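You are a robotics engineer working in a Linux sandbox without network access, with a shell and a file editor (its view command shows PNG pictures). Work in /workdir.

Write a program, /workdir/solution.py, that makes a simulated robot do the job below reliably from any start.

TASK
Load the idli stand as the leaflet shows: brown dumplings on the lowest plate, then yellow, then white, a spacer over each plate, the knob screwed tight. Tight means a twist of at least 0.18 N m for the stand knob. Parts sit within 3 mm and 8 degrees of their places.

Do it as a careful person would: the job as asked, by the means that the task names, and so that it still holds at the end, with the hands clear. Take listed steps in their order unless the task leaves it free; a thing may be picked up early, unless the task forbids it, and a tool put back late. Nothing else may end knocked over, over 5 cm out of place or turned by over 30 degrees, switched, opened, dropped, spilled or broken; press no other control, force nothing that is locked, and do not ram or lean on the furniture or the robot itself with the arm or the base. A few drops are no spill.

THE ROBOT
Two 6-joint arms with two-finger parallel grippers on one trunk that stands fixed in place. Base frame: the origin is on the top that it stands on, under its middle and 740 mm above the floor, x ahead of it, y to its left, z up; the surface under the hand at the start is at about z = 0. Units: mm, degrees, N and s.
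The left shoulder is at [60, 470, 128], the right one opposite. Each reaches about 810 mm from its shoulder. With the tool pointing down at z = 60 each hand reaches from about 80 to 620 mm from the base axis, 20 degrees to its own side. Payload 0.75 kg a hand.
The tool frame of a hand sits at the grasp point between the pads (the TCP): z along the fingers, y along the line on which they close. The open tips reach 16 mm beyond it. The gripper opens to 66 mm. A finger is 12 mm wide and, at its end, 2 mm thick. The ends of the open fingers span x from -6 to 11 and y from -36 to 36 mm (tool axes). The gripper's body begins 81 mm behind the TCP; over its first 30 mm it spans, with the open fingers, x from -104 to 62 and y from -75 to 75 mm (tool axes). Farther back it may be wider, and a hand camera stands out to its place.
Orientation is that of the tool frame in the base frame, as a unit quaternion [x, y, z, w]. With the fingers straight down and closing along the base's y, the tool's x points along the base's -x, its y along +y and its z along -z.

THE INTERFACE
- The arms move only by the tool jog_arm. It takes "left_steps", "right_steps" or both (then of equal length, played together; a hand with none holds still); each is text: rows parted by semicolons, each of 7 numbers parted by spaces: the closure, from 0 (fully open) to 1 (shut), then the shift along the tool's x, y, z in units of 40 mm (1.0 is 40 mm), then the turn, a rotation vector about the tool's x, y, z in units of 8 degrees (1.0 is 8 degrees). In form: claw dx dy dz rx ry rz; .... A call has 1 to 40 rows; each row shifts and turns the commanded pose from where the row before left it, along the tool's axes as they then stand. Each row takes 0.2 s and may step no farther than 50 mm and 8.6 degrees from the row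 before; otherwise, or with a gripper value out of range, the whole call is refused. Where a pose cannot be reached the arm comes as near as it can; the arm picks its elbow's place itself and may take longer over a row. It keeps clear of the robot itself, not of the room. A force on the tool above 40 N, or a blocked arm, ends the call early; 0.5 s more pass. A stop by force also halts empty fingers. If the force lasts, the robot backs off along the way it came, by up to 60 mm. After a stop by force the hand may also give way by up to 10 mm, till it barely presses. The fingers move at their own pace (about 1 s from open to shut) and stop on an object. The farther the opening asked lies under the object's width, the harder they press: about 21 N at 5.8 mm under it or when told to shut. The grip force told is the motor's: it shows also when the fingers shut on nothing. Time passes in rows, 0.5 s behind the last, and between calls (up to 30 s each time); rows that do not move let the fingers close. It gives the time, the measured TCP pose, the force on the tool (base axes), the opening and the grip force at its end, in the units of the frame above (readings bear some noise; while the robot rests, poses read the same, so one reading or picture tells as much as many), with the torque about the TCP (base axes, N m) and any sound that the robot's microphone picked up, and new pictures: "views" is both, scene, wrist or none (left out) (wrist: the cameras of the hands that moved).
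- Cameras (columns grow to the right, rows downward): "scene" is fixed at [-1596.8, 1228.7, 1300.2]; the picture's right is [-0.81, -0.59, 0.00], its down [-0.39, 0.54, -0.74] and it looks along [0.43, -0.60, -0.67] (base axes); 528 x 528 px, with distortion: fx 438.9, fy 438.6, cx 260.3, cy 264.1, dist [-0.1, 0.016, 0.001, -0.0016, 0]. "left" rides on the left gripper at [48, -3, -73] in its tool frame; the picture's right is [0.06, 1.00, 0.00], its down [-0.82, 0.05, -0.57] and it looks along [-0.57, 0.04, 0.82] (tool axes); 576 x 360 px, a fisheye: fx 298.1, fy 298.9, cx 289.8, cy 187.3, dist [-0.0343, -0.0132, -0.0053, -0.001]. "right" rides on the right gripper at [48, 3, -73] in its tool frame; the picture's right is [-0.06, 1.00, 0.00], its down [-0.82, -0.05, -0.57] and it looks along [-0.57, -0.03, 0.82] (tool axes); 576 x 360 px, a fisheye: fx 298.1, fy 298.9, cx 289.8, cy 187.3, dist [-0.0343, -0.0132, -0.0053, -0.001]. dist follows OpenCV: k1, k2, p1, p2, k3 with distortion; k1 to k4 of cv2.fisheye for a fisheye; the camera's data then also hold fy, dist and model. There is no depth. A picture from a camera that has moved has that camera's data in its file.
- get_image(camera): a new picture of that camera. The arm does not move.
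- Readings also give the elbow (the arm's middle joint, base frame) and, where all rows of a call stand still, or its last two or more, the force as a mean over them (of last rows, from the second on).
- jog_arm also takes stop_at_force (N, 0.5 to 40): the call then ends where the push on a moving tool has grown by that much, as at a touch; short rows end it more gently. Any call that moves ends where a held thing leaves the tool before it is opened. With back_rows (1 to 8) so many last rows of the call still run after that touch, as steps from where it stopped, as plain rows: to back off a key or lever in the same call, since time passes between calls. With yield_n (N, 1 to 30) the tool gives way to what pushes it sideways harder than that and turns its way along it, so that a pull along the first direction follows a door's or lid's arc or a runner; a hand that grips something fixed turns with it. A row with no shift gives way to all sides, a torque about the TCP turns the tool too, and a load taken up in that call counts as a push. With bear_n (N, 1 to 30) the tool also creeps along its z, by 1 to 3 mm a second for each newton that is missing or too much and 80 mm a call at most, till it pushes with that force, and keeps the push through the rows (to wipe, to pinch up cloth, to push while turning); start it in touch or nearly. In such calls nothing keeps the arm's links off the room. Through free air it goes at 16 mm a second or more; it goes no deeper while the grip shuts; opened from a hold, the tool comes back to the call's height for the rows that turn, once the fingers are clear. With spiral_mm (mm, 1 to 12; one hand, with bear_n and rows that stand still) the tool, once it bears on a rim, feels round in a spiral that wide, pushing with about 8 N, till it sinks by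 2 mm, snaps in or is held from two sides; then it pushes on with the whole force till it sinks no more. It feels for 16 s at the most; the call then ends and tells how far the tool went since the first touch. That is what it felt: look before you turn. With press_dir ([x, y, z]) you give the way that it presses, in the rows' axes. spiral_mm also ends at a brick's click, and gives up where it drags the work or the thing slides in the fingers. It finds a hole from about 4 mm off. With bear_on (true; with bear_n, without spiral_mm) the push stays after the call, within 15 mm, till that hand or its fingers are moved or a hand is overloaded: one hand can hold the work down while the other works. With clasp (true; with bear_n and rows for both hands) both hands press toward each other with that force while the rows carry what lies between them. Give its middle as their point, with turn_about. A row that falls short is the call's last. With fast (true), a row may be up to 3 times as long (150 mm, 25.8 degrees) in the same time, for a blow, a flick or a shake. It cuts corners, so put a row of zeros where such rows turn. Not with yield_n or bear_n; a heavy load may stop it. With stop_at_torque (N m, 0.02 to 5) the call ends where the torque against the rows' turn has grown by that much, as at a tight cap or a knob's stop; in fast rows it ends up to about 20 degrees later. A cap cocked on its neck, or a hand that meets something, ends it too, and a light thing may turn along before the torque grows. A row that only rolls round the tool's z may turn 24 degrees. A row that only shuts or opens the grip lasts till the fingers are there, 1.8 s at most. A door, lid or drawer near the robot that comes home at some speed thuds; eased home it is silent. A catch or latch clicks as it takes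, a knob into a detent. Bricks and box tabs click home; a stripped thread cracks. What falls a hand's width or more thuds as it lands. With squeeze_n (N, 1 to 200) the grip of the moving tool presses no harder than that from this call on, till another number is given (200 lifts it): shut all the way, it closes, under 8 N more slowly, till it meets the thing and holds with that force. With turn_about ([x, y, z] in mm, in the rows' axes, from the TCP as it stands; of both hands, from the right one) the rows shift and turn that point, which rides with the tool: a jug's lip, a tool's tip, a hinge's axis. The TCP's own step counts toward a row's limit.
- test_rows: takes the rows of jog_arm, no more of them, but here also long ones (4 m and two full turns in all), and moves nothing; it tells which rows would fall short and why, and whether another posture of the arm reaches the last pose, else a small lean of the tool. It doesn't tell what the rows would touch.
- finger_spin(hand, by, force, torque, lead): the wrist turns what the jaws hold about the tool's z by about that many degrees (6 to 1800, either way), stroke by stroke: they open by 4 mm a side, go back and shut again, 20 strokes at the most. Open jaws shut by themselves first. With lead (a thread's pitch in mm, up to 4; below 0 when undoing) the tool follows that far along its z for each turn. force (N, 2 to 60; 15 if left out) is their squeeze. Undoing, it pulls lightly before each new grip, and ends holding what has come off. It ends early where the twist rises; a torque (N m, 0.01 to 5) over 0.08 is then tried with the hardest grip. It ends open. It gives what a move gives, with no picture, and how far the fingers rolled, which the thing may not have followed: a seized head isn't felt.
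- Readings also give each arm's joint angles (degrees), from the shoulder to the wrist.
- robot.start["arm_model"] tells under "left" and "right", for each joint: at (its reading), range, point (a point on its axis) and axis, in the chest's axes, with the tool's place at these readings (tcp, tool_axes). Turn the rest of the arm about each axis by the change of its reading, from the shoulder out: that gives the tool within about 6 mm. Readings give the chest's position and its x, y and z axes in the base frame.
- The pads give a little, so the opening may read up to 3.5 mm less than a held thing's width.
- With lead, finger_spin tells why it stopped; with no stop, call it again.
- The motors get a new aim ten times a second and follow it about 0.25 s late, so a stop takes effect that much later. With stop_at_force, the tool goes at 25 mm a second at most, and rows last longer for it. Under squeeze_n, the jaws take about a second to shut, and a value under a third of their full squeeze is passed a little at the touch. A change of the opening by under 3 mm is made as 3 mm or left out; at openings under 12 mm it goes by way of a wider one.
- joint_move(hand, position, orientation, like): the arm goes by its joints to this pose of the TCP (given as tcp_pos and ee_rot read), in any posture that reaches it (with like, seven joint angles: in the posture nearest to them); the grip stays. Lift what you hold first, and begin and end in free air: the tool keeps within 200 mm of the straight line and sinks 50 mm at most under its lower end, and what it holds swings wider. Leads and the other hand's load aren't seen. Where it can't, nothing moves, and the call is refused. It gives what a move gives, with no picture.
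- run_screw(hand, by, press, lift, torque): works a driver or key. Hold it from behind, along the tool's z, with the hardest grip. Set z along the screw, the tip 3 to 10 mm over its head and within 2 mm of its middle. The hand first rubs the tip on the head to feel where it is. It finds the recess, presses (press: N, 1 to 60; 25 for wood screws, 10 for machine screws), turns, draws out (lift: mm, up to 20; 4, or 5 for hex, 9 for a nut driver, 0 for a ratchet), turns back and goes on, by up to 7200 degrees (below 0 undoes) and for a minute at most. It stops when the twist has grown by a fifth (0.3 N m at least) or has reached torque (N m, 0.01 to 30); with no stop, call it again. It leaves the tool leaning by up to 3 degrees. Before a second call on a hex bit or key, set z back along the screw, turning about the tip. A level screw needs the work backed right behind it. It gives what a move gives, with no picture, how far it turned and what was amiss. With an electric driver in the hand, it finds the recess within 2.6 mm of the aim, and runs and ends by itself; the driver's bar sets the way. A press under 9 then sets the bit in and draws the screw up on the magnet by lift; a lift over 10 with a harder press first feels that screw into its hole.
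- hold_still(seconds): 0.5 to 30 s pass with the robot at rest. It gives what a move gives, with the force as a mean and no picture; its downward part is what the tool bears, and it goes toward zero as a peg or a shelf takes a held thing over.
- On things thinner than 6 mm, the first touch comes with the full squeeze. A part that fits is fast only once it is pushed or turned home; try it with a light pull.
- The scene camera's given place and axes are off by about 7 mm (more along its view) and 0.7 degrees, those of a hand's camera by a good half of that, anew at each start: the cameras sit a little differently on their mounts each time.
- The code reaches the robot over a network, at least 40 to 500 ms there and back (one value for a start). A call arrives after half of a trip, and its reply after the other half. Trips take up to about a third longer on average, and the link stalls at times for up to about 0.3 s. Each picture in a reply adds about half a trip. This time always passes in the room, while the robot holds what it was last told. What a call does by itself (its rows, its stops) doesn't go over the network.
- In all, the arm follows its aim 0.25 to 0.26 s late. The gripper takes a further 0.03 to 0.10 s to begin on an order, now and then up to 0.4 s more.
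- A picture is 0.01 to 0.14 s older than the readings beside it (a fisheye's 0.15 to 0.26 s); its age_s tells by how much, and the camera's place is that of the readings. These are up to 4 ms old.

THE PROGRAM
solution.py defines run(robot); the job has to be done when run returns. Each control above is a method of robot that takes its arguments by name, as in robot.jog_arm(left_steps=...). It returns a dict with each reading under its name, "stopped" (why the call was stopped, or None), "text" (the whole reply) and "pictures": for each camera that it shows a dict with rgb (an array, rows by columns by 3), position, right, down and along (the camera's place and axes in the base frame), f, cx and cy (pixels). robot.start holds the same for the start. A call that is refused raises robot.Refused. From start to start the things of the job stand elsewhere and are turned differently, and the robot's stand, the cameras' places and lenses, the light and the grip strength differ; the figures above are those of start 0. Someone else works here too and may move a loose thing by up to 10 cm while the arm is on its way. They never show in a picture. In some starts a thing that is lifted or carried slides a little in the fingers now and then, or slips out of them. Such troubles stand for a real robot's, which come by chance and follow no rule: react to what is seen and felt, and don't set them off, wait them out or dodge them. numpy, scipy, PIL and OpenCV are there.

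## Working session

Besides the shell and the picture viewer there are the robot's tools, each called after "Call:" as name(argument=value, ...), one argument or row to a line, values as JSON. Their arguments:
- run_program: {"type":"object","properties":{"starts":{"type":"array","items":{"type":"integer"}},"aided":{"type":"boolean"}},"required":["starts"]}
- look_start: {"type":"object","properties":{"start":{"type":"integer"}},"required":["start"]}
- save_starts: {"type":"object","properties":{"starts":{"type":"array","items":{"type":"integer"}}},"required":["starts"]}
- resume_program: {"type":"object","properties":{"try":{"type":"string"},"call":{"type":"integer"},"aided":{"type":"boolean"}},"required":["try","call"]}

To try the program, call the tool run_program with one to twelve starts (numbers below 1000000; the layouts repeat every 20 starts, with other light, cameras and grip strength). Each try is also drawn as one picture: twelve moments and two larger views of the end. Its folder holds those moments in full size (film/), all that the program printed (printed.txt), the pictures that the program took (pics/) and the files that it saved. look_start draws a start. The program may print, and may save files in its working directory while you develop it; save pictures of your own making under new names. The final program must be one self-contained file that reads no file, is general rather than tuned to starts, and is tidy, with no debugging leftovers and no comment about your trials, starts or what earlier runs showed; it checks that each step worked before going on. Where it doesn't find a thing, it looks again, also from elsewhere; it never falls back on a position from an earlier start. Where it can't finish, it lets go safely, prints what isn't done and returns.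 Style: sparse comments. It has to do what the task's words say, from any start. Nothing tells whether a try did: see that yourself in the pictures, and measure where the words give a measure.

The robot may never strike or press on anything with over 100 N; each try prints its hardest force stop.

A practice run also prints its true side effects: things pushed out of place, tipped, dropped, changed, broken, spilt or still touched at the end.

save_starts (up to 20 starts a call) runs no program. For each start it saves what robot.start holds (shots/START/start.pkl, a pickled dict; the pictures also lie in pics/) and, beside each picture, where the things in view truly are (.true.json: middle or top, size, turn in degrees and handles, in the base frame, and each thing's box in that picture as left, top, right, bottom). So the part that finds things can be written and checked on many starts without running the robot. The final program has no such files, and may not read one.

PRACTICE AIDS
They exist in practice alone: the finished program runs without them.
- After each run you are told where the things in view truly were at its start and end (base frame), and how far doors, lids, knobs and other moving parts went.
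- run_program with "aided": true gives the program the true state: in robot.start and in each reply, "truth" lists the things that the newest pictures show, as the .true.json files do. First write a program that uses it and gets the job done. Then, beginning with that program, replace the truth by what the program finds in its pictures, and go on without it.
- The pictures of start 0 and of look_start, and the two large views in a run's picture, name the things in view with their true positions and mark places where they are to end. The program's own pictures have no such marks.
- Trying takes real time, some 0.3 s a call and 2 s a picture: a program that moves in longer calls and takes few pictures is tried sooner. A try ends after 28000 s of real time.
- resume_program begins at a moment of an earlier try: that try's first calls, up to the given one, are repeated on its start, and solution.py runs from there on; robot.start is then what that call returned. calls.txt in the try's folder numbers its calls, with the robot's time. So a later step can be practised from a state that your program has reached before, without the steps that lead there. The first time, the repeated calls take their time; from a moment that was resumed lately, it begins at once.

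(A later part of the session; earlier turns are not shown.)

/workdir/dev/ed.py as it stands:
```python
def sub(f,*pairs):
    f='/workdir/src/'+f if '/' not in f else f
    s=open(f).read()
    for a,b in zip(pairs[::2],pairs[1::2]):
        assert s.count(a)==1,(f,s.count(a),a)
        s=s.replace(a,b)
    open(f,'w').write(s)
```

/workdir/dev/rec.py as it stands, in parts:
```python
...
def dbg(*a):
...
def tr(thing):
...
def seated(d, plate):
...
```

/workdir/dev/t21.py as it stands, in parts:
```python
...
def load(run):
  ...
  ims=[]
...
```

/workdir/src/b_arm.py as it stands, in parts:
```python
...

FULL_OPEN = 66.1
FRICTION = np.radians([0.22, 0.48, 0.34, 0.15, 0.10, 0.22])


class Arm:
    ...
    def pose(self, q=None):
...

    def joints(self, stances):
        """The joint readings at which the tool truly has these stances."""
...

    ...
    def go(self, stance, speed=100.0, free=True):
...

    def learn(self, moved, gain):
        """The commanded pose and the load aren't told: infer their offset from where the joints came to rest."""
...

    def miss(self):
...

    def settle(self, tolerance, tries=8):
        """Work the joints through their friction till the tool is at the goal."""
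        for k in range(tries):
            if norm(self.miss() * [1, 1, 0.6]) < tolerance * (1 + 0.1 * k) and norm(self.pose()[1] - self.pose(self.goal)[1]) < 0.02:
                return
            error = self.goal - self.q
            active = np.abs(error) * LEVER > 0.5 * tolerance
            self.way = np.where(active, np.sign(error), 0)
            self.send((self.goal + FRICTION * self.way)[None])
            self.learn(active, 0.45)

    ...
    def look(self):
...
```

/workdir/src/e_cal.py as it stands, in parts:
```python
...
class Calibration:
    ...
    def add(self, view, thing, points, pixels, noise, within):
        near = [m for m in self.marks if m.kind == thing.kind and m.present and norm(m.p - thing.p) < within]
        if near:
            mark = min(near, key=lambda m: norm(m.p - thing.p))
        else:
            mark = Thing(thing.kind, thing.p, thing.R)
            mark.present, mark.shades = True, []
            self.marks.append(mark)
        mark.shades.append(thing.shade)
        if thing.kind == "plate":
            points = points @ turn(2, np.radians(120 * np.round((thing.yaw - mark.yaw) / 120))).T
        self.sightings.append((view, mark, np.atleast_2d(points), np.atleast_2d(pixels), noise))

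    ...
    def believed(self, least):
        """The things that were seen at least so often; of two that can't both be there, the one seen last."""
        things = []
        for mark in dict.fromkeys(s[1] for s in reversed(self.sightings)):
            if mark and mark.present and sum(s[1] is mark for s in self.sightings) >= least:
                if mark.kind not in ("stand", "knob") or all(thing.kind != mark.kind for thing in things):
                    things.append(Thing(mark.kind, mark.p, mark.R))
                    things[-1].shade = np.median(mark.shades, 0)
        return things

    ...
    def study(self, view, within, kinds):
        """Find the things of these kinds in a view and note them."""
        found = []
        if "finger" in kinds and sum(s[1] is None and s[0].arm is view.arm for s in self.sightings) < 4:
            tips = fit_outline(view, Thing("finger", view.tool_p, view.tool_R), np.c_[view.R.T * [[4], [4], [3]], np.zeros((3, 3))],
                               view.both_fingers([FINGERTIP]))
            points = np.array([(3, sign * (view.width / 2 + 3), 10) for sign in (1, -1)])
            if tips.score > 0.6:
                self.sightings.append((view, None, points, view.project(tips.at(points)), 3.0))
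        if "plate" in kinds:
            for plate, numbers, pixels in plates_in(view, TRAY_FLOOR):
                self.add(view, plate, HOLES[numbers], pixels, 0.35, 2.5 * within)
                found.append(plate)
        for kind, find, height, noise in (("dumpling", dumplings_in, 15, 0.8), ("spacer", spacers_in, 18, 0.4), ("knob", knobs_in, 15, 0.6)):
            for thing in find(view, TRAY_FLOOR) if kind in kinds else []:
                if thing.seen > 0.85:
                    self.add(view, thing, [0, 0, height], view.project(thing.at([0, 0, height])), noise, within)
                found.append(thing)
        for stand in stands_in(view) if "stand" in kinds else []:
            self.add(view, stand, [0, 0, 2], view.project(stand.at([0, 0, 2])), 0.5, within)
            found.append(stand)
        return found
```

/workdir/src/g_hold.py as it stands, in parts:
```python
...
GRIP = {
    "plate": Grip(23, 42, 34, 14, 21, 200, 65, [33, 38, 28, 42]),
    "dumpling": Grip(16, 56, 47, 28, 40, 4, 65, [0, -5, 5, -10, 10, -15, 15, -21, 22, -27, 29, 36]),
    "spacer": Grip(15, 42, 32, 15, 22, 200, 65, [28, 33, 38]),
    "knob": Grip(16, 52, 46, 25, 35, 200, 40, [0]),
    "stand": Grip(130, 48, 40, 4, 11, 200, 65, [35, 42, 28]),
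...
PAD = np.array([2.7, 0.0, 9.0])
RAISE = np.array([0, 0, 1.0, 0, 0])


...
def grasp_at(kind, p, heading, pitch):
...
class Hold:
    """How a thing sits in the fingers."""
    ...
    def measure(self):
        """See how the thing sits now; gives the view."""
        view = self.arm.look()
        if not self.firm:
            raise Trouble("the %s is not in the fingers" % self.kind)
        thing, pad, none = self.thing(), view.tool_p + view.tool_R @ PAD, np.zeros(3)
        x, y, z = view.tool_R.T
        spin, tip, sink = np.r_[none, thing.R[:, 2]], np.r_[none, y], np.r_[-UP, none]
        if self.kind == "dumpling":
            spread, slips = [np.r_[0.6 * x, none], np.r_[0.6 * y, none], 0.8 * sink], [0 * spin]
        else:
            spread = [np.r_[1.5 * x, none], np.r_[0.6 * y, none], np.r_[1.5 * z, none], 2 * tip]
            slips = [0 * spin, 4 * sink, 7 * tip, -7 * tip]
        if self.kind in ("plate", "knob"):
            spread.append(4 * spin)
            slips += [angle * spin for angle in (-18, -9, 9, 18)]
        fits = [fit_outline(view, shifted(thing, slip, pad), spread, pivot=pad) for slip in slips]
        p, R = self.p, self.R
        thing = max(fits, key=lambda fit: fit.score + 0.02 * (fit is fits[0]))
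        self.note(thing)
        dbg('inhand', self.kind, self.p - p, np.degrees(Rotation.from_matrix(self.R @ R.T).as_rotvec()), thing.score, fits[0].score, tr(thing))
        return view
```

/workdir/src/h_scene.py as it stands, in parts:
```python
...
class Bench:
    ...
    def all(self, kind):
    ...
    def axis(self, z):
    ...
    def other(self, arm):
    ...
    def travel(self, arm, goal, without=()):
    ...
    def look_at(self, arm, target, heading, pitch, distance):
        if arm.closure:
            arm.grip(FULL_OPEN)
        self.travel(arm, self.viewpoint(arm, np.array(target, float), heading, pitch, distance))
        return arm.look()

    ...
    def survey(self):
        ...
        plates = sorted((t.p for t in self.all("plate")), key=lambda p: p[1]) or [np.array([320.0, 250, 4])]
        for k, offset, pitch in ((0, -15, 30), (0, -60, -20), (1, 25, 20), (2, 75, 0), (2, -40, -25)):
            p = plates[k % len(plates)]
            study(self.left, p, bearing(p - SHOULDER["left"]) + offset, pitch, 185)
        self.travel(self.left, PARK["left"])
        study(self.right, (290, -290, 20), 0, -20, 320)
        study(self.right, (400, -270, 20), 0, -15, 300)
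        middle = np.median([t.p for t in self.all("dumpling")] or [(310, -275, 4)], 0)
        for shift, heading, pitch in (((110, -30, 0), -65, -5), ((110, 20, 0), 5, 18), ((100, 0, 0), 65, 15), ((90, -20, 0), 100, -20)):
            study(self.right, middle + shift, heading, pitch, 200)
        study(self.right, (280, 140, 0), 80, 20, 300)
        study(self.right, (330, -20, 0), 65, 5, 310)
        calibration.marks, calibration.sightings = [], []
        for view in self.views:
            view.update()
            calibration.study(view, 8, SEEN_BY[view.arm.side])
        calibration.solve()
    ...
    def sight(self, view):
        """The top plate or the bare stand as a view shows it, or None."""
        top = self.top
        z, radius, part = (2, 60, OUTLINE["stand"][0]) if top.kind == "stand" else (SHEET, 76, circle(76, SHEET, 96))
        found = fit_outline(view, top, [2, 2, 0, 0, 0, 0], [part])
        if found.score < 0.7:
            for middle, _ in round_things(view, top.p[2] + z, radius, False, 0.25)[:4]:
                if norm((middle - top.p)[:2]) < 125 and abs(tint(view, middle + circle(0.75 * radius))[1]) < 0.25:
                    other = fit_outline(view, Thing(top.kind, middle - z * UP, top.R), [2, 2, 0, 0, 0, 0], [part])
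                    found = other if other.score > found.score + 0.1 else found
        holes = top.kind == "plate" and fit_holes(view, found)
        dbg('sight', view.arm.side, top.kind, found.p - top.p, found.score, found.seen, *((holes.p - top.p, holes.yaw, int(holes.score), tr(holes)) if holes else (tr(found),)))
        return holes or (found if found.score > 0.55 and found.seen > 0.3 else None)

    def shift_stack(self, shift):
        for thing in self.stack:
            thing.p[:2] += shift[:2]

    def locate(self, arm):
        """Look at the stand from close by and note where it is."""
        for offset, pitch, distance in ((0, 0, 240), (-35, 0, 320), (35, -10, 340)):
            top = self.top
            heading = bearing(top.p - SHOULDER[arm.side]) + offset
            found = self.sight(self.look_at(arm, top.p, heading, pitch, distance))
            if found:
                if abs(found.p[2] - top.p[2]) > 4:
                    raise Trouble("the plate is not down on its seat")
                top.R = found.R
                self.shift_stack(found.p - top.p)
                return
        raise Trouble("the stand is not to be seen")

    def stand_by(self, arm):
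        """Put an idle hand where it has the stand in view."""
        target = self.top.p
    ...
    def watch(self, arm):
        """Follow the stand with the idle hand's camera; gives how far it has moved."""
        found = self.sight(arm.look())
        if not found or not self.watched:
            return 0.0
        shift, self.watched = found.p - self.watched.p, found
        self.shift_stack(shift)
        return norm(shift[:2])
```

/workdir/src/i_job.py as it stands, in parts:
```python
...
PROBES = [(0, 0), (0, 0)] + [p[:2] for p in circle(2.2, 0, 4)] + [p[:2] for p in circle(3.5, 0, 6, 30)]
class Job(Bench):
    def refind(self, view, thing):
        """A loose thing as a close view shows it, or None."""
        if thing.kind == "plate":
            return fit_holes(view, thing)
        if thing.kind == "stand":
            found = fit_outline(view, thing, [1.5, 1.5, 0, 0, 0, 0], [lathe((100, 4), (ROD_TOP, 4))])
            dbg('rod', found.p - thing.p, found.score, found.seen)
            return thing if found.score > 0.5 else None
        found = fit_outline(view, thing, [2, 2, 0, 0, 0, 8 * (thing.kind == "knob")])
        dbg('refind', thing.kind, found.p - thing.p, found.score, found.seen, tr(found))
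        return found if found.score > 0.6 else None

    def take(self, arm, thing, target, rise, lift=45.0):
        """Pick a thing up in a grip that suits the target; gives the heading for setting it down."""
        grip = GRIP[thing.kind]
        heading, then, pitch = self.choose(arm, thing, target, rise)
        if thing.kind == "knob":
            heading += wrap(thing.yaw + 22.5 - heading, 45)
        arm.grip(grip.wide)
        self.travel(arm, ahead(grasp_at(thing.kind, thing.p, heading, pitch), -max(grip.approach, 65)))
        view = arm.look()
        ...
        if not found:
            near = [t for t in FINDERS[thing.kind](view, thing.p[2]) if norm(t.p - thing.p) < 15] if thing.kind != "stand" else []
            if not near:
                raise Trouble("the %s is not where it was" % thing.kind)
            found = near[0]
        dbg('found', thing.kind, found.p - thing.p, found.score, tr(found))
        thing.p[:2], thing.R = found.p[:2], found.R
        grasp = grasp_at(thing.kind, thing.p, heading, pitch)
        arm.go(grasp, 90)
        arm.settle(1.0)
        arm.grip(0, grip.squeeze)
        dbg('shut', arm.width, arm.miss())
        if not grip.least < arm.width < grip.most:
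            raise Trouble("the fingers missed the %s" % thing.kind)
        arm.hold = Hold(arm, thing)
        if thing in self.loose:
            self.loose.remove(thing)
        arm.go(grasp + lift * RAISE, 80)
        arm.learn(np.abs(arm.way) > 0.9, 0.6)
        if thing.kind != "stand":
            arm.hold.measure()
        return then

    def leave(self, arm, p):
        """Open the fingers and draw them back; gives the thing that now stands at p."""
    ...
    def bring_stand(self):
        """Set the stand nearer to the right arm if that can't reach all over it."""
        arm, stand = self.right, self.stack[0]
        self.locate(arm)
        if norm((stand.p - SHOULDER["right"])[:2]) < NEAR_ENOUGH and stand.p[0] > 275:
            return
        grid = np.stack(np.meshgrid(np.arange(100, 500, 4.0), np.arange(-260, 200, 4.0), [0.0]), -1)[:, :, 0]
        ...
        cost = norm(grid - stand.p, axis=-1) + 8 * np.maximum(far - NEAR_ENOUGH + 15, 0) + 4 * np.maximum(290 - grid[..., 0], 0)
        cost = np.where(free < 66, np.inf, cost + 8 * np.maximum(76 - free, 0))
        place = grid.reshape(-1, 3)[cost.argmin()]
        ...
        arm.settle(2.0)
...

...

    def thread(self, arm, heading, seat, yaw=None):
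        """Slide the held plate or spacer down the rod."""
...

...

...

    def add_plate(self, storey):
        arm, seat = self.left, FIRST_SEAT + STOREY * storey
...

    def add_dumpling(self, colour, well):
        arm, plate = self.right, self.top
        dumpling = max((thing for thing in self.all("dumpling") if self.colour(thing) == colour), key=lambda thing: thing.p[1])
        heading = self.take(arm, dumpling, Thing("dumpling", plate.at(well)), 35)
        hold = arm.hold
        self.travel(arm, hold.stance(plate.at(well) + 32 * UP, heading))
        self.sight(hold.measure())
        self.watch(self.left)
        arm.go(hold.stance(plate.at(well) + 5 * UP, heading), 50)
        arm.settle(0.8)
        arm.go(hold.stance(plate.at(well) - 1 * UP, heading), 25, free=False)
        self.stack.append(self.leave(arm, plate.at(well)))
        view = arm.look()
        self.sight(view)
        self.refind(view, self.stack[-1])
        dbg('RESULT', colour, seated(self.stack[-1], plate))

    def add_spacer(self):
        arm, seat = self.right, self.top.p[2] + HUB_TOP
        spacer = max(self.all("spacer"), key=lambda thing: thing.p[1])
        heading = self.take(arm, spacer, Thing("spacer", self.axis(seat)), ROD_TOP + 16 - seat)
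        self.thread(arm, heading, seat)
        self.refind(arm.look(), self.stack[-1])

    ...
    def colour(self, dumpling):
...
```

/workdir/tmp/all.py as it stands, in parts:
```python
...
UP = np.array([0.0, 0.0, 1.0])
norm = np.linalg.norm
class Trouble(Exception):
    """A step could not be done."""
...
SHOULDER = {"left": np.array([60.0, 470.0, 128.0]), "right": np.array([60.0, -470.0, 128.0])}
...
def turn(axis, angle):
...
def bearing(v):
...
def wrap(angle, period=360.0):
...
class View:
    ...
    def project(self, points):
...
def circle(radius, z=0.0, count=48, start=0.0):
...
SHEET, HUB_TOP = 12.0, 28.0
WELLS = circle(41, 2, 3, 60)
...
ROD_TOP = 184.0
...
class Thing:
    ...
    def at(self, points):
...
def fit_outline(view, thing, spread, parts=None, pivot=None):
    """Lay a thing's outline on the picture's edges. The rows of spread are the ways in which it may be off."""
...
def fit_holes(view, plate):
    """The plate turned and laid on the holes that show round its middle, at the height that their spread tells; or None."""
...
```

View /workdir/tmp/m.png

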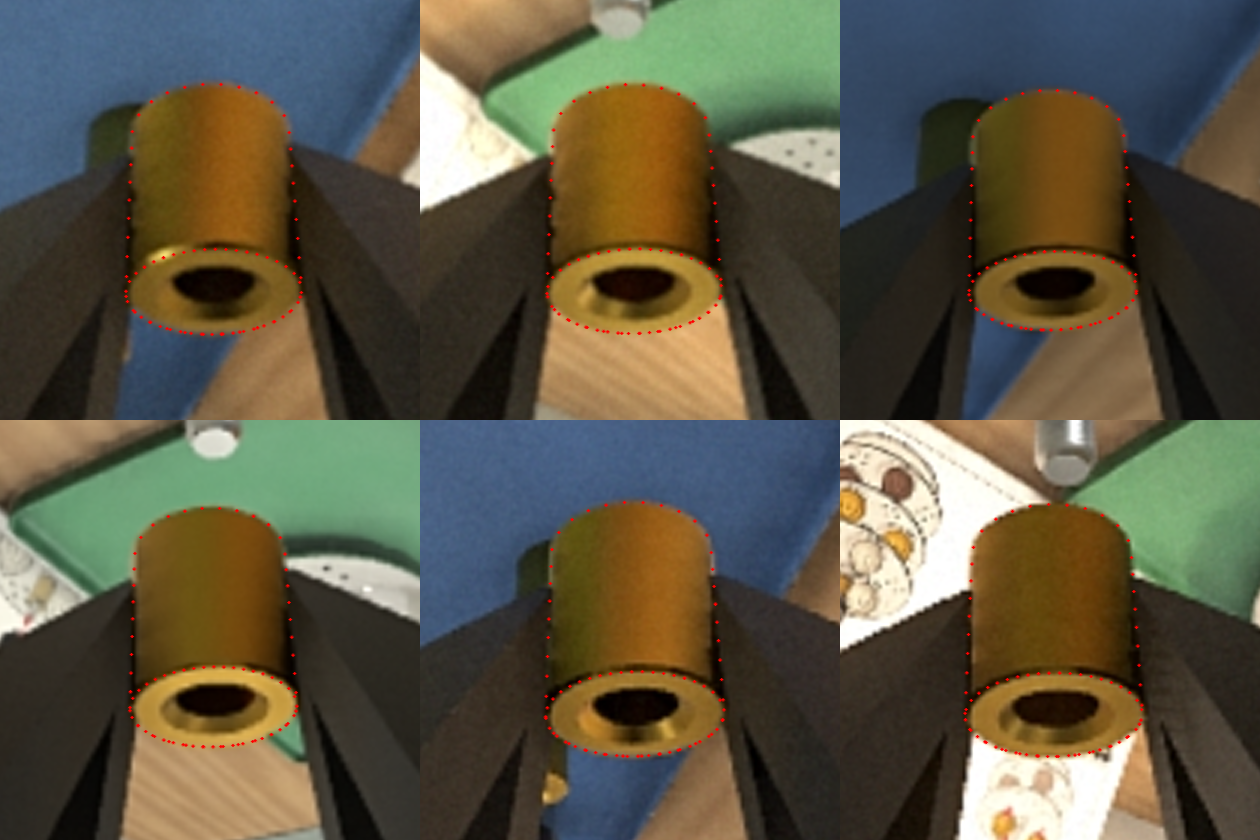

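```bash
cd /workdir/dev && cat > t24.py <<'E'
from t21 import *
import re
E={}
for run in sys.argv[1:]:
    arms,V,log=load(run)
    L=[l for l in open(f'../runs/{run}/dbg.txt')]
    calls=[int(l.split()[0]) for l in L if 'RESULT' in l]
    for v in V:
        if v.call in calls and v.arm.side=='right':
            T=v.truth; tip=v.tool_p+v.tool_R@[0,0,74]
            D=min((t for t in T if 'dumpl' in t['name']),key=lambda t:norm(np.array(t['centre'])-tip))
            P=min((t for t in T if 'plate' in t['name']),key=lambda t:norm(np.array(t['centre'])-D['centre']+[0,0,7]))
            z=20+50*round((P['centre'][2]-34)/50); pl=Thing('plate',[*P['centre'][:2],z],turn(2,np.radians(P['yaw']+90)))
            k=norm(pl.at(WELLS)-D['centre'],axis=1).argmin(); te=(D['centre']-pl.at(WELLS[k]))[:2]
            rim=fit_outline(v,pl,[3,3,0,0,0,0],[circle(76,SHEET,96)]); h=fit_holes(v,rim)
            f3=fit_outline(v,rim,[1,1,0,0,0,1]); f5=fit_outline(v,rim,[1,1,0,1.2,1.2,1],pivot=rim.p+14*UP)
            row=[]
            for name,p in (('rim',rim),('holes',h or rim),('f3',f3),('f5',f5)):
                w=p.at(WELLS[k])
                if name=='holes': w[2]=z+2
                d=fit_outline(v,Thing('dumpling',w,p.R),[2,2,0,0,0,0]); e=(d.p-w)[:2]-te; E.setdefault(name,[]).append(e); row.append('%s %s'%(name,e))
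            print(run,v.call,te,P['tilt'],'%.1f %.2f d%.2f'%(np.degrees(np.arccos(f5.R[2,2])),f5.score,d.score),*row)
for k,e in E.items(): print(k,np.sqrt((np.array(e)**2).mean(0)))
E
python3 t24.py 016_start0 016_start13 016_start19 014_start0
```

```text
016_start0 141 [1.01 0.04] 2 1.3 0.66 d0.69 rim [1.22 0.62] holes [-0.03  0.22] f3 [0.65 0.09] f5 [0.43 0.09]
016_start0 171 [2.21 3.01] 0 0.6 0.64 d0.64 rim [-0.12  0.23] holes [ 0.11 -0.21] f3 [ 0.07 -0.51] f5 [ 0.16 -0.77]
016_start0 198 [-1.52  1.1 ] 0 0.9 0.71 d0.74 rim [ 0.81 -0.56] holes [ 0.69 -0.42] f3 [ 0.8  -0.56] f5 [ 0.72 -0.55]
016_start0 297 [0.02 2.26] 1 1.0 0.65 d0.89 rim [-0.27  0.26] holes [ 0.16 -0.57] f3 [-0.15 -0.28] f5 [-0.14 -0.59]
016_start0 321 [0.31 1.  ] 0 0.5 0.71 d0.75 rim [ 0.37 -0.42] holes [-0.07  0.13] f3 [-0.03 -0.15] f5 [-0.22 -0.2 ]
016_start13 168 [0.7  0.59] 3 2.4 0.62 d0.65 rim [-0.52  1.62] holes [-0.94 -0.07] f3 [-0.95 -0.05] f5 [-0.29  0.32]
016_start13 194 [1.01 2.96] 0 0.5 0.73 d0.68 rim [0.01 0.33] holes [-0.23  0.41] f3 [-0.35  0.2 ] f5 [-0.37  0.2 ]
016_start13 221 [-0.75  2.82] 0 0.3 0.76 d0.62 rim [ 0.41 -0.16] holes [0.42 0.25] f3 [0.52 0.13] f5 [0.54 0.15]
016_start13 316 [2.22 2.71] 2 1.7 0.67 d0.83 rim [ 0.29 -0.64] holes [ 0.45 -0.69] f3 [-0.11 -0.44] f5 [-0.25 -0.28]
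016_start13 345 [0.1  1.83] 0 0.5 0.69 d0.83 rim [0.42 0.44] holes [ 0.82 -0.01] f3 [0.46 0.1 ] f5 [0.51 0.  ]
016_start19 129 [2.51 0.52] 1 0.6 0.67 d0.78 rim [0.58 0.91] holes [0.58 0.91] f3 [0.47 0.03] f5 [0.43 0.04]
016_start19 159 [2.41 1.7 ] 0 0.5 0.75 d0.65 rim [-0.16  0.38] holes [0.29 0.55] f3 [0.22 0.45] f5 [0.25 0.34]
016_start19 186 [-3.82 -0.75] 0 0.6 0.91 d0.67 rim [1.11 0.14] holes [0.96 0.51] f3 [1.   0.45] f5 [1.  0.5]
016_start19 282 [ 2.82 -1.25] 1 1.2 0.68 d0.88 rim [-0.82  0.89] holes [ 0.22 -0.11] f3 [-0.12  0.36] f5 [-0.12  0.16]
016_start19 312 [-0.77  3.35] 0 0.6 0.72 d0.80 rim [-0.02 -0.12] holes [-0.5   0.01] f3 [-0.61 -0.27] f5 [-0.66 -0.4 ]
014_start0 135 [-0.24 -1.31] 0 0.9 0.65 d0.71 rim [0.96 0.59] holes [1.02 0.16] f3 [1.05 0.1 ] f5 [1.15 0.03]
rim [0.62 0.64]
holes [0.57 0.41]
f3 [0.58 0.31]
f5 [0.54 0.36]
```

```bash
cd /workdir/dev && python3 - <<'E'
from ed import sub
sub('b_arm.py','FRICTION = np.radians([0.22, 0.48, 0.34, 0.15, 0.10, 0.22])','FRICTION = np.radians([0.24, 0.48, 0.36, 0.03, 0.02, 0.16])',
'''    def settle(self, tolerance, tries=8):
        """Work the joints through their friction till the tool is at the goal."""
        for k in range(tries):
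            if norm(self.miss() * [1, 1, 0.6]) < tolerance * (1 + 0.1 * k) and norm(self.pose()[1] - self.pose(self.goal)[1]) < 0.02:
                return
''','''    def settle(self, tolerance, slack=1.0):
        """Work the joints through their friction till the tool is at the goal; its height may be off by the slack."""
        stance = self.stance()
        for k in range(11):
            self.goal = self.joints(stance + np.clip(self.pose()[0][2] - stance[2], -slack, slack) * RAISE)
            if norm(self.miss()) < tolerance * (1 + 0.1 * k) and norm(self.pose()[1] - self.pose(self.goal)[1]) < 0.022:
                dbg('settled', k)
                return
''','self.learn(active, 0.45)','self.learn(active, 0.4)','FULL_OPEN = 66.1\n','FULL_OPEN = 66.1\nRAISE = np.array([0, 0, 1.0, 0, 0])\n')
sub('g_hold.py','RAISE = np.array([0, 0, 1.0, 0, 0])\n','',
'[33, 38, 28, 42]','[42, 45, 38, 33]',
'''        if self.kind == "dumpling":
            spread, slips = [np.r_[0.6 * x, none], np.r_[0.6 * y, none], 0.8 * sink], [0 * spin]
        else:
            spread = [np.r_[1.5 * x, none], np.r_[0.6 * y, none], np.r_[1.5 * z, none], 2 * tip]
            slips = [0 * spin, 4 * sink, 7 * tip, -7 * tip]
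        if self.kind in ("plate", "knob"):
''','''        spread, slips = [np.r_[0.6 * y, none], 1.2 * sink], [0 * spin, 4 * sink]
        if self.kind in ("plate", "dumpling"):
            spread.append(np.r_[(1.5 if self.kind == "plate" else 0.4) * np.cross(y, UP), none])
        if self.kind != "dumpling":
            spread.append(2 * tip)
            slips += [7 * tip, -7 * tip]
        if self.kind in ("plate", "knob"):
''','x, y, z = view.tool_R.T','y = view.tool_R[:, 1]')
sub('e_cal.py','''        """The things that were seen at least so often; of two that can't both be there, the one seen last."""''','''        """The things that were seen surely enough; of two that can't both be there, the one seen last."""''',
'if mark and mark.present and sum(s[1] is mark for s in self.sightings) >= least:','if mark and mark.present and mark.score >= least:',
'        mark.shades.append(thing.shade)\n','        mark.shades.append(thing.shade)\n        mark.score += 2 if thing.kind == "dumpling" and thing.score > 0.85 else 1\n',
'''                if thing.seen > 0.85:
                    self.add(view, thing, [0, 0, height], view.project(thing.at([0, 0, height])), noise, within)
''','''                if thing.seen > 0.6:
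                    self.add(view, thing, [0, 0, height], view.project(thing.at([0, 0, height])), noise * (1 if thing.seen > 0.85 else 3), within)
''')
sub('h_scene.py','((110, 20, 0), 5, 18)','((20, 50, 0), 20, 0)','''        holes = top.kind == "plate" and fit_holes(view, found)
        dbg('sight', view.arm.side, top.kind, found.p - top.p, found.score, found.seen, *((holes.p - top.p, holes.yaw, int(holes.score), tr(holes)) if holes else (tr(found),)))
        return holes or (found if found.score > 0.55 and found.seen > 0.3 else None)

    def shift_stack(self, shift):
        for thing in self.stack:
            thing.p[:2] += shift[:2]
''','''        holes = top.kind == "plate" and fit_holes(view, found)
        if not holes and (found.score < 0.55 or found.seen < 0.3):
            dbg('no sight', view.arm.side, found.score, found.seen)
            return None
        if holes and holes.score > 8 and holes.p[2] > top.p[2] + 5:
            raise Trouble("the plate is not down on its seat")
        if top.kind == "plate":
            start = Thing("plate", [*(holes or found).p[:2], top.p[2]], turn(2, np.radians((holes or found).yaw)))
            found = fit_outline(view, start, [1, 1, 0, 1.2, 1.2, 1])
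        dbg('sight', view.arm.side, top.kind, found.p - top.p, found.score, found.seen, found.yaw, holes and int(holes.score), tr(found))
        return found

    def shift_stack(self, shift):
        for thing in self.stack:
            thing.p[:2] += shift[:2]

    def note_top(self, view):
        """Take the stand's place from a view, if that shows it."""
        found, top = self.sight(view), self.top
        if found:
            self.shift_stack(found.at(14 * UP) - self.axis(0))
            top.p, top.R = found.p, found.R
        return bool(found)
''','''            top = self.top
            heading = bearing(top.p - SHOULDER[arm.side]) + offset
            found = self.sight(self.look_at(arm, top.p, heading, pitch, distance))
            if found:
                if abs(found.p[2] - top.p[2]) > 4:
                    raise Trouble("the plate is not down on its seat")
                top.R = found.R
                self.shift_stack(found.p - top.p)
                return
''','''            heading = bearing(self.top.p - SHOULDER[arm.side]) + offset
            if self.note_top(self.look_at(arm, self.top.p, heading, pitch, distance)):
                return
''','''        if not found or not self.watched:
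            return 0.0
''','''        if not found or not self.watched or norm(found.p - self.watched.p) < 1.5:
            return 0.0
''','        if arm.closure:\n','        if arm.closure and not arm.hold:\n')
s=open('../src/i_job.py').read()
a=s.index('    def thread('); b=s.index('    def add_plate(')
s=s[:a]+'''    def probe(self, arm, tip):
        """Lower the held part gently from over the rod's tip; tells whether the rod went in."""
        arm.go(tip, 50)
        arm.settle(0.7, 1.5)
        tip = arm.stance()
        before = arm.miss()
        for depth in (14, 19, 24):
            arm.go(tip - depth * RAISE, 30, free=False)
            dbg('probe', depth, before, arm.miss(), arm.hold.thing().p[2], tr(arm.hold.thing()), tr(self.stack[0]))
            if arm.hold.thing().p[2] < ROD_TOP - 5:
                return True
            if arm.miss()[2] > 10:
                break
        arm.go(tip + 10 * RAISE, 50)
        return False

    def thread(self, arm, heading, seat, yaw=None):
        """Slide the held plate or spacer down the rod."""
        hold = arm.hold

        def over(z):
            twist = 0 if yaw is None else wrap(yaw - hold.thing().yaw + arm.stance()[3] - heading, 120)
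            return hold.stance(self.axis(z), heading + twist)

        self.travel(arm, over(ROD_TOP + 16))
        for offset in PROBES:
            hold.measure()
            if self.watch(self.other(arm)) > 10 or abs(over(0)[3] - arm.stance()[3]) > 4:
                self.travel(arm, over(ROD_TOP + 16))
            if self.probe(arm, over(ROD_TOP + 5) + [*offset, 0, 0, 0]):
                break
        else:
            raise Trouble("the %s doesn't go on the rod" % hold.kind)
        for z in (max(ROD_TOP - 45, seat), seat):
            arm.go(over(z), 80, free=False)
            dbg('down', arm.miss())
            if arm.miss()[2] > 16:
                arm.go(over(ROD_TOP + 16), 60)
                raise Trouble("the %s sticks on the rod" % hold.kind)
            hold.measure()
        for _ in range(2):
            gap, twist = hold.thing().p[2] - seat, over(0)[3] - arm.stance()[3]
            if gap > 2 or abs(twist) > 2:
                arm.go(over(seat - min(arm.miss()[2], 10)), 40, free=False)
        self.stack.append(self.leave(arm, self.axis(seat)))

'''+s[b:]
a=s.index('    def add_dumpling('); b=s.index('    def add_spacer(')
s=s[:a]+'''    def add_dumpling(self, colour, well):
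        arm, plate = self.right, self.top
        dumpling = max((thing for thing in self.all("dumpling") if self.colour(thing) == colour), key=lambda thing: thing.p[1])
        heading = self.take(arm, dumpling, Thing("dumpling", plate.at(well)), 35)
        self.travel(arm, arm.hold.stance(plate.at(well) + 32 * UP, heading))
        self.note_top(arm.hold.measure())
        for _ in range(4):
            arm.go(arm.hold.stance(plate.at(well) + 2 * UP, heading), 45)
            arm.settle(0.7, 2.0)
            pitch = arm.stance()[4]
            dumpling = self.leave(arm, plate.at(well))
            view = arm.look()
            self.note_top(view)
            dumpling = self.refind(view, Thing("dumpling", plate.at(well), plate.R))
            dbg('RESULT', colour, dumpling.p - plate.at(well), seated(dumpling, plate))
            if norm(dumpling.p - plate.at(well)) < 1.8:
                break
            self.grasp(arm, dumpling, grasp_at("dumpling", dumpling.p + UP, heading, pitch))
            arm.go(arm.stance() + 14 * RAISE, 45)
        self.stack.append(dumpling)

'''+s[b:]
open('../src/i_job.py','w').write(s)
sub('i_job.py','''        arm.go(grasp, 90)
        arm.settle(1.0)
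        arm.grip(0, grip.squeeze)
        dbg('shut', arm.width, arm.miss())
        if not grip.least < arm.width < grip.most:
            raise Trouble("the fingers missed the %s" % thing.kind)
        arm.hold = Hold(arm, thing)
''','''        self.grasp(arm, thing, grasp)
''','''    def take(self, arm''','''    def grasp(self, arm, thing, stance):
        grip = GRIP[thing.kind]
        arm.go(stance, 90)
        arm.settle(1.0)
        arm.grip(0, grip.squeeze)
        dbg('shut', arm.width, arm.miss())
        if not grip.least < arm.width < grip.most:
            raise Trouble("the fingers missed the %s" % thing.kind)
        arm.hold = Hold(arm, thing)

    def take(self, arm''','''        if thing.kind == "plate":
            return fit_holes(view, thing)
''','''        if thing.kind == "plate":
            found = fit_outline(view, thing, [2, 2, 0, 0, 0, 2])
            dbg('refind plate', found.score, found.seen, fit_holes(view, found) and fit_holes(view, found).score)
            return found if found.score > 0.55 else None
''','cost = np.where(free < 66, np.inf, cost + 8 * np.maximum(76 - free, 0))','cost = np.where(free < 61, np.inf, cost + 10 * np.maximum(68 - free, 0) + np.maximum(80 - free, 0))')
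E
./mk.sh x3
```

```text
built x3
```

Call:
run_program(
  starts=[0,13],
  aided=true,
)

```text
start 0: the program ran to its end; ended at 149 s after 90 calls; force stops 0; side effects: none; picture: runs/017_start0/film.png
truly, at the start (base frame, mm): idli stand middle [298.0, -39.0, 92.0], turned -98.0 degrees; idli plate middle [249.0, 163.0, 18.0], turned -90.0 degrees; brass spacer middle [417.0, -178.0, 15.0], turned -89.0 degrees; brown dumpling middle [210.0, -198.0, 23.0], turned -89.0 degrees; brown dumpling middle [280.0, -272.0, 23.0], turned -89.0 degrees; brown dumpling middle [350.0, -346.0, 23.0], turned -89.0 degrees; idli plate middle [249.0, 327.0, 18.0], turned -90.0 degrees; brass spacer middle [418.0, -233.0, 15.0], turned -89.0 degrees; yellow dumpling middle [279.0, -197.0, 23.0], turned -89.0 degrees; yellow dumpling middle [349.0, -271.0, 23.0], turned -89.0 degrees; yellow dumpling middle [212.0, -348.0, 23.0], turned -89.0 degrees; idli plate middle [391.0, 245.0, 18.0], turned -90.0 degrees; brass spacer middle [418.0, -288.0, 15.0], turned -89.0 degrees; white dumpling middle [348.0, -196.0, 23.0], turned -89.0 degrees; white dumpling middle [211.0, -273.0, 23.0], turned -89.0 degrees; white dumpling middle [281.0, -347.0, 23.0], turned -89.0 degrees
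truly, at the end (base frame, mm): idli stand middle [294.0, -60.0, 92.0], turned -98.0 degrees; idli plate middle [253.0, 152.0, 18.0], turned -82.0 degrees; brass spacer middle [417.0, -178.0, 15.0], turned -89.0 degrees; brown dumpling middle [210.0, -198.0, 23.0], turned -89.0 degrees; brown dumpling middle [280.0, -272.0, 23.0], turned -89.0 degrees; brown dumpling middle [350.0, -346.0, 23.0], turned -89.0 degrees; idli plate middle [249.0, 327.0, 18.0], turned -90.0 degrees; brass spacer middle [418.0, -233.0, 15.0], turned -89.0 degrees; yellow dumpling middle [279.0, -197.0, 23.0], turned -89.0 degrees; yellow dumpling middle [349.0, -271.0, 23.0], turned -89.0 degrees; yellow dumpling middle [212.0, -348.0, 23.0], turned -89.0 degrees; idli plate middle [391.0, 245.0, 18.0], turned -90.0 degrees; brass spacer middle [418.0, -288.0, 15.0], turned -89.0 degrees; white dumpling middle [348.0, -196.0, 23.0], turned -89.0 degrees; white dumpling middle [211.0, -273.0, 23.0], turned -89.0 degrees; white dumpling middle [281.0, -347.0, 23.0], turned -89.0 degrees
.go(end, np.clip(7 * gap, 80, 150 if arm.hold else 200))
    ~~~~~~^^^^^^^^^^^^^^^^^^^^^^^^^^^^^^^^^^^^^^^^^^^^^^^^^^^^^
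  File "solution.py", line 196, in go
    self.follow(path, speed)
    ~~~~~~~~~~~^^^^^^^^^^^^^
  File "solution.py", line 190, in follow
    self.send(points + FRICTION * ways)
    ~~~~~~~~~^^^^^^^^^^^^^^^^^^^^^^^^^^
  File "solution.py", line 177, in send
    raise Trouble("the %s hand was stopped: %s" % (self.side, reason))
<run_path>.Trouble: the left hand was stopped: stopped in row 6 (left hand): the held thing left the tool; the commanded pose is now the measured one

start 13: the program ran to its end; ended at 623 s after 443 calls; force stops 0; side effects: none; picture: runs/017_start13/film.png
truly, at the start (base frame, mm): idli stand middle [313.0, 34.0, 92.0], turned -114.0 degrees; idli plate middle [251.0, 229.0, 18.0], turned -89.0 degrees; brass spacer middle [420.0, -121.0, 15.0], turned -91.0 degrees; brown dumpling middle [213.0, -134.0, 23.0], turned -91.0 degrees; brown dumpling middle [280.0, -210.0, 23.0], turned -91.0 degrees; brown dumpling middle [347.0, -287.0, 23.0], turned -91.0 degrees; idli plate middle [248.0, 393.0, 18.0], turned -89.0 degrees; brass spacer middle [419.0, -176.0, 15.0], turned -91.0 degrees; yellow dumpling middle [282.0, -135.0, 23.0], turned -91.0 degrees; yellow dumpling middle [349.0, -212.0, 23.0], turned -91.0 degrees; yellow dumpling middle [209.0, -284.0, 23.0], turned -91.0 degrees; idli plate middle [392.0, 313.0, 18.0], turned -89.0 degrees; brass spacer middle [418.0, -231.0, 15.0], turned -91.0 degrees; white dumpling middle [351.0, -137.0, 23.0], turned -91.0 degrees; white dumpling middle [211.0, -209.0, 23.0], turned -91.0 degrees; white dumpling middle [278.0, -285.0, 23.0], turned -91.0 degrees
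truly, at the end (base frame, mm): idli stand middle [291.0, -12.0, 92.0], turned -113.0 degrees; idli plate middle [292.0, -13.0, 34.0], turned 15.0 degrees; brass spacer middle [420.0, -121.0, 15.0], turned -91.0 degrees; idli plate middle [291.0, -12.0, 134.0], turned 16.0 degrees; yellow dumpling middle [279.0, 26.0, 92.0], turned -169.0 degrees; idli plate middle [291.0, -12.0, 84.0], turned -164.0 degrees; white dumpling middle [321.0, 19.0, 140.0], turned -97.0 degrees; white dumpling middle [211.0, -209.0, 23.0], turned -91.0 degrees; white dumpling middle [278.0, -285.0, 23.0], turned -91.0 degrees; stand knob middle [416.0, -296.0, 16.0], turned -91.0 degrees; leaflet middle [577.0, 37.0, 133.0], turned -89.0 degrees; blue tray middle [313.0, -211.0, 7.0], turned -91.0 degrees; green tray middle [320.0, 312.0, 7.0], turned -89.0 degrees
most recent call last):
  File "solution.py", line 1338, in dev_run
    try: fn(REC)
         ~~^^^^^
  File "solution.py", line 1376, in <lambda>
    def run(robot): dev_run(robot, lambda r: Job(r).work())
                                             ~~~~~~~~~~~^^
  File "solution.py", line 1316, in work
    self.add_dumpling(colour, well)
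    ~~~~~~~~~~~~~~~~~^^^^^^^^^^^^^^
  File "solution.py", line 1265, in add_dumpling
    dbg('RESULT', colour, dumpling.p - plate.at(well), seated(dumpling, plate))
                          ^^^^^^^^^^
AttributeError: 'NoneType' object has no attribute 'p'
```

```bash
cd /workdir; ls; ls dev src; wc -l src/*.py
```

```text
__pycache__
dev
pics
runs
shots
solution.py
src
start0
tmp
dev:
base.py
cal1.pkl
cal1.py
cal2.pkl
cal2.py
cal3.py
cals007.pkl
e1.py
e2.py
e3.py
e4.py
e5.py
ed.py
fr1.py
holes.py
kin.py
lib.py
mk.sh
mont.py
rec.py
show.sh
t1.py
t10.py
t11.py
t12.py
t13.py
t14.py
t15.py
t16.py
t17.py
t18.py
t19.py
t2.py
t20.py
t21.py
t22.py
t23.py
t24.py
t3.py
t4.py
t5.py
t6.pkl
t6.py
t7.py
t8.py
t9.py
x1.py
x2.py
x3.py
x4.py

src:
a_head.py
b_arm.py
c_view.py
d_find.py
e_cal.py
f_plan.py
g_hold.py
h_scene.py
i_job.py
  104 src/a_head.py
  124 src/b_arm.py
  120 src/c_view.py
  250 src/d_find.py
  111 src/e_cal.py
   90 src/f_plan.py
   86 src/g_hold.py
  206 src/h_scene.py
  228 src/i_job.py
 1319 total
```

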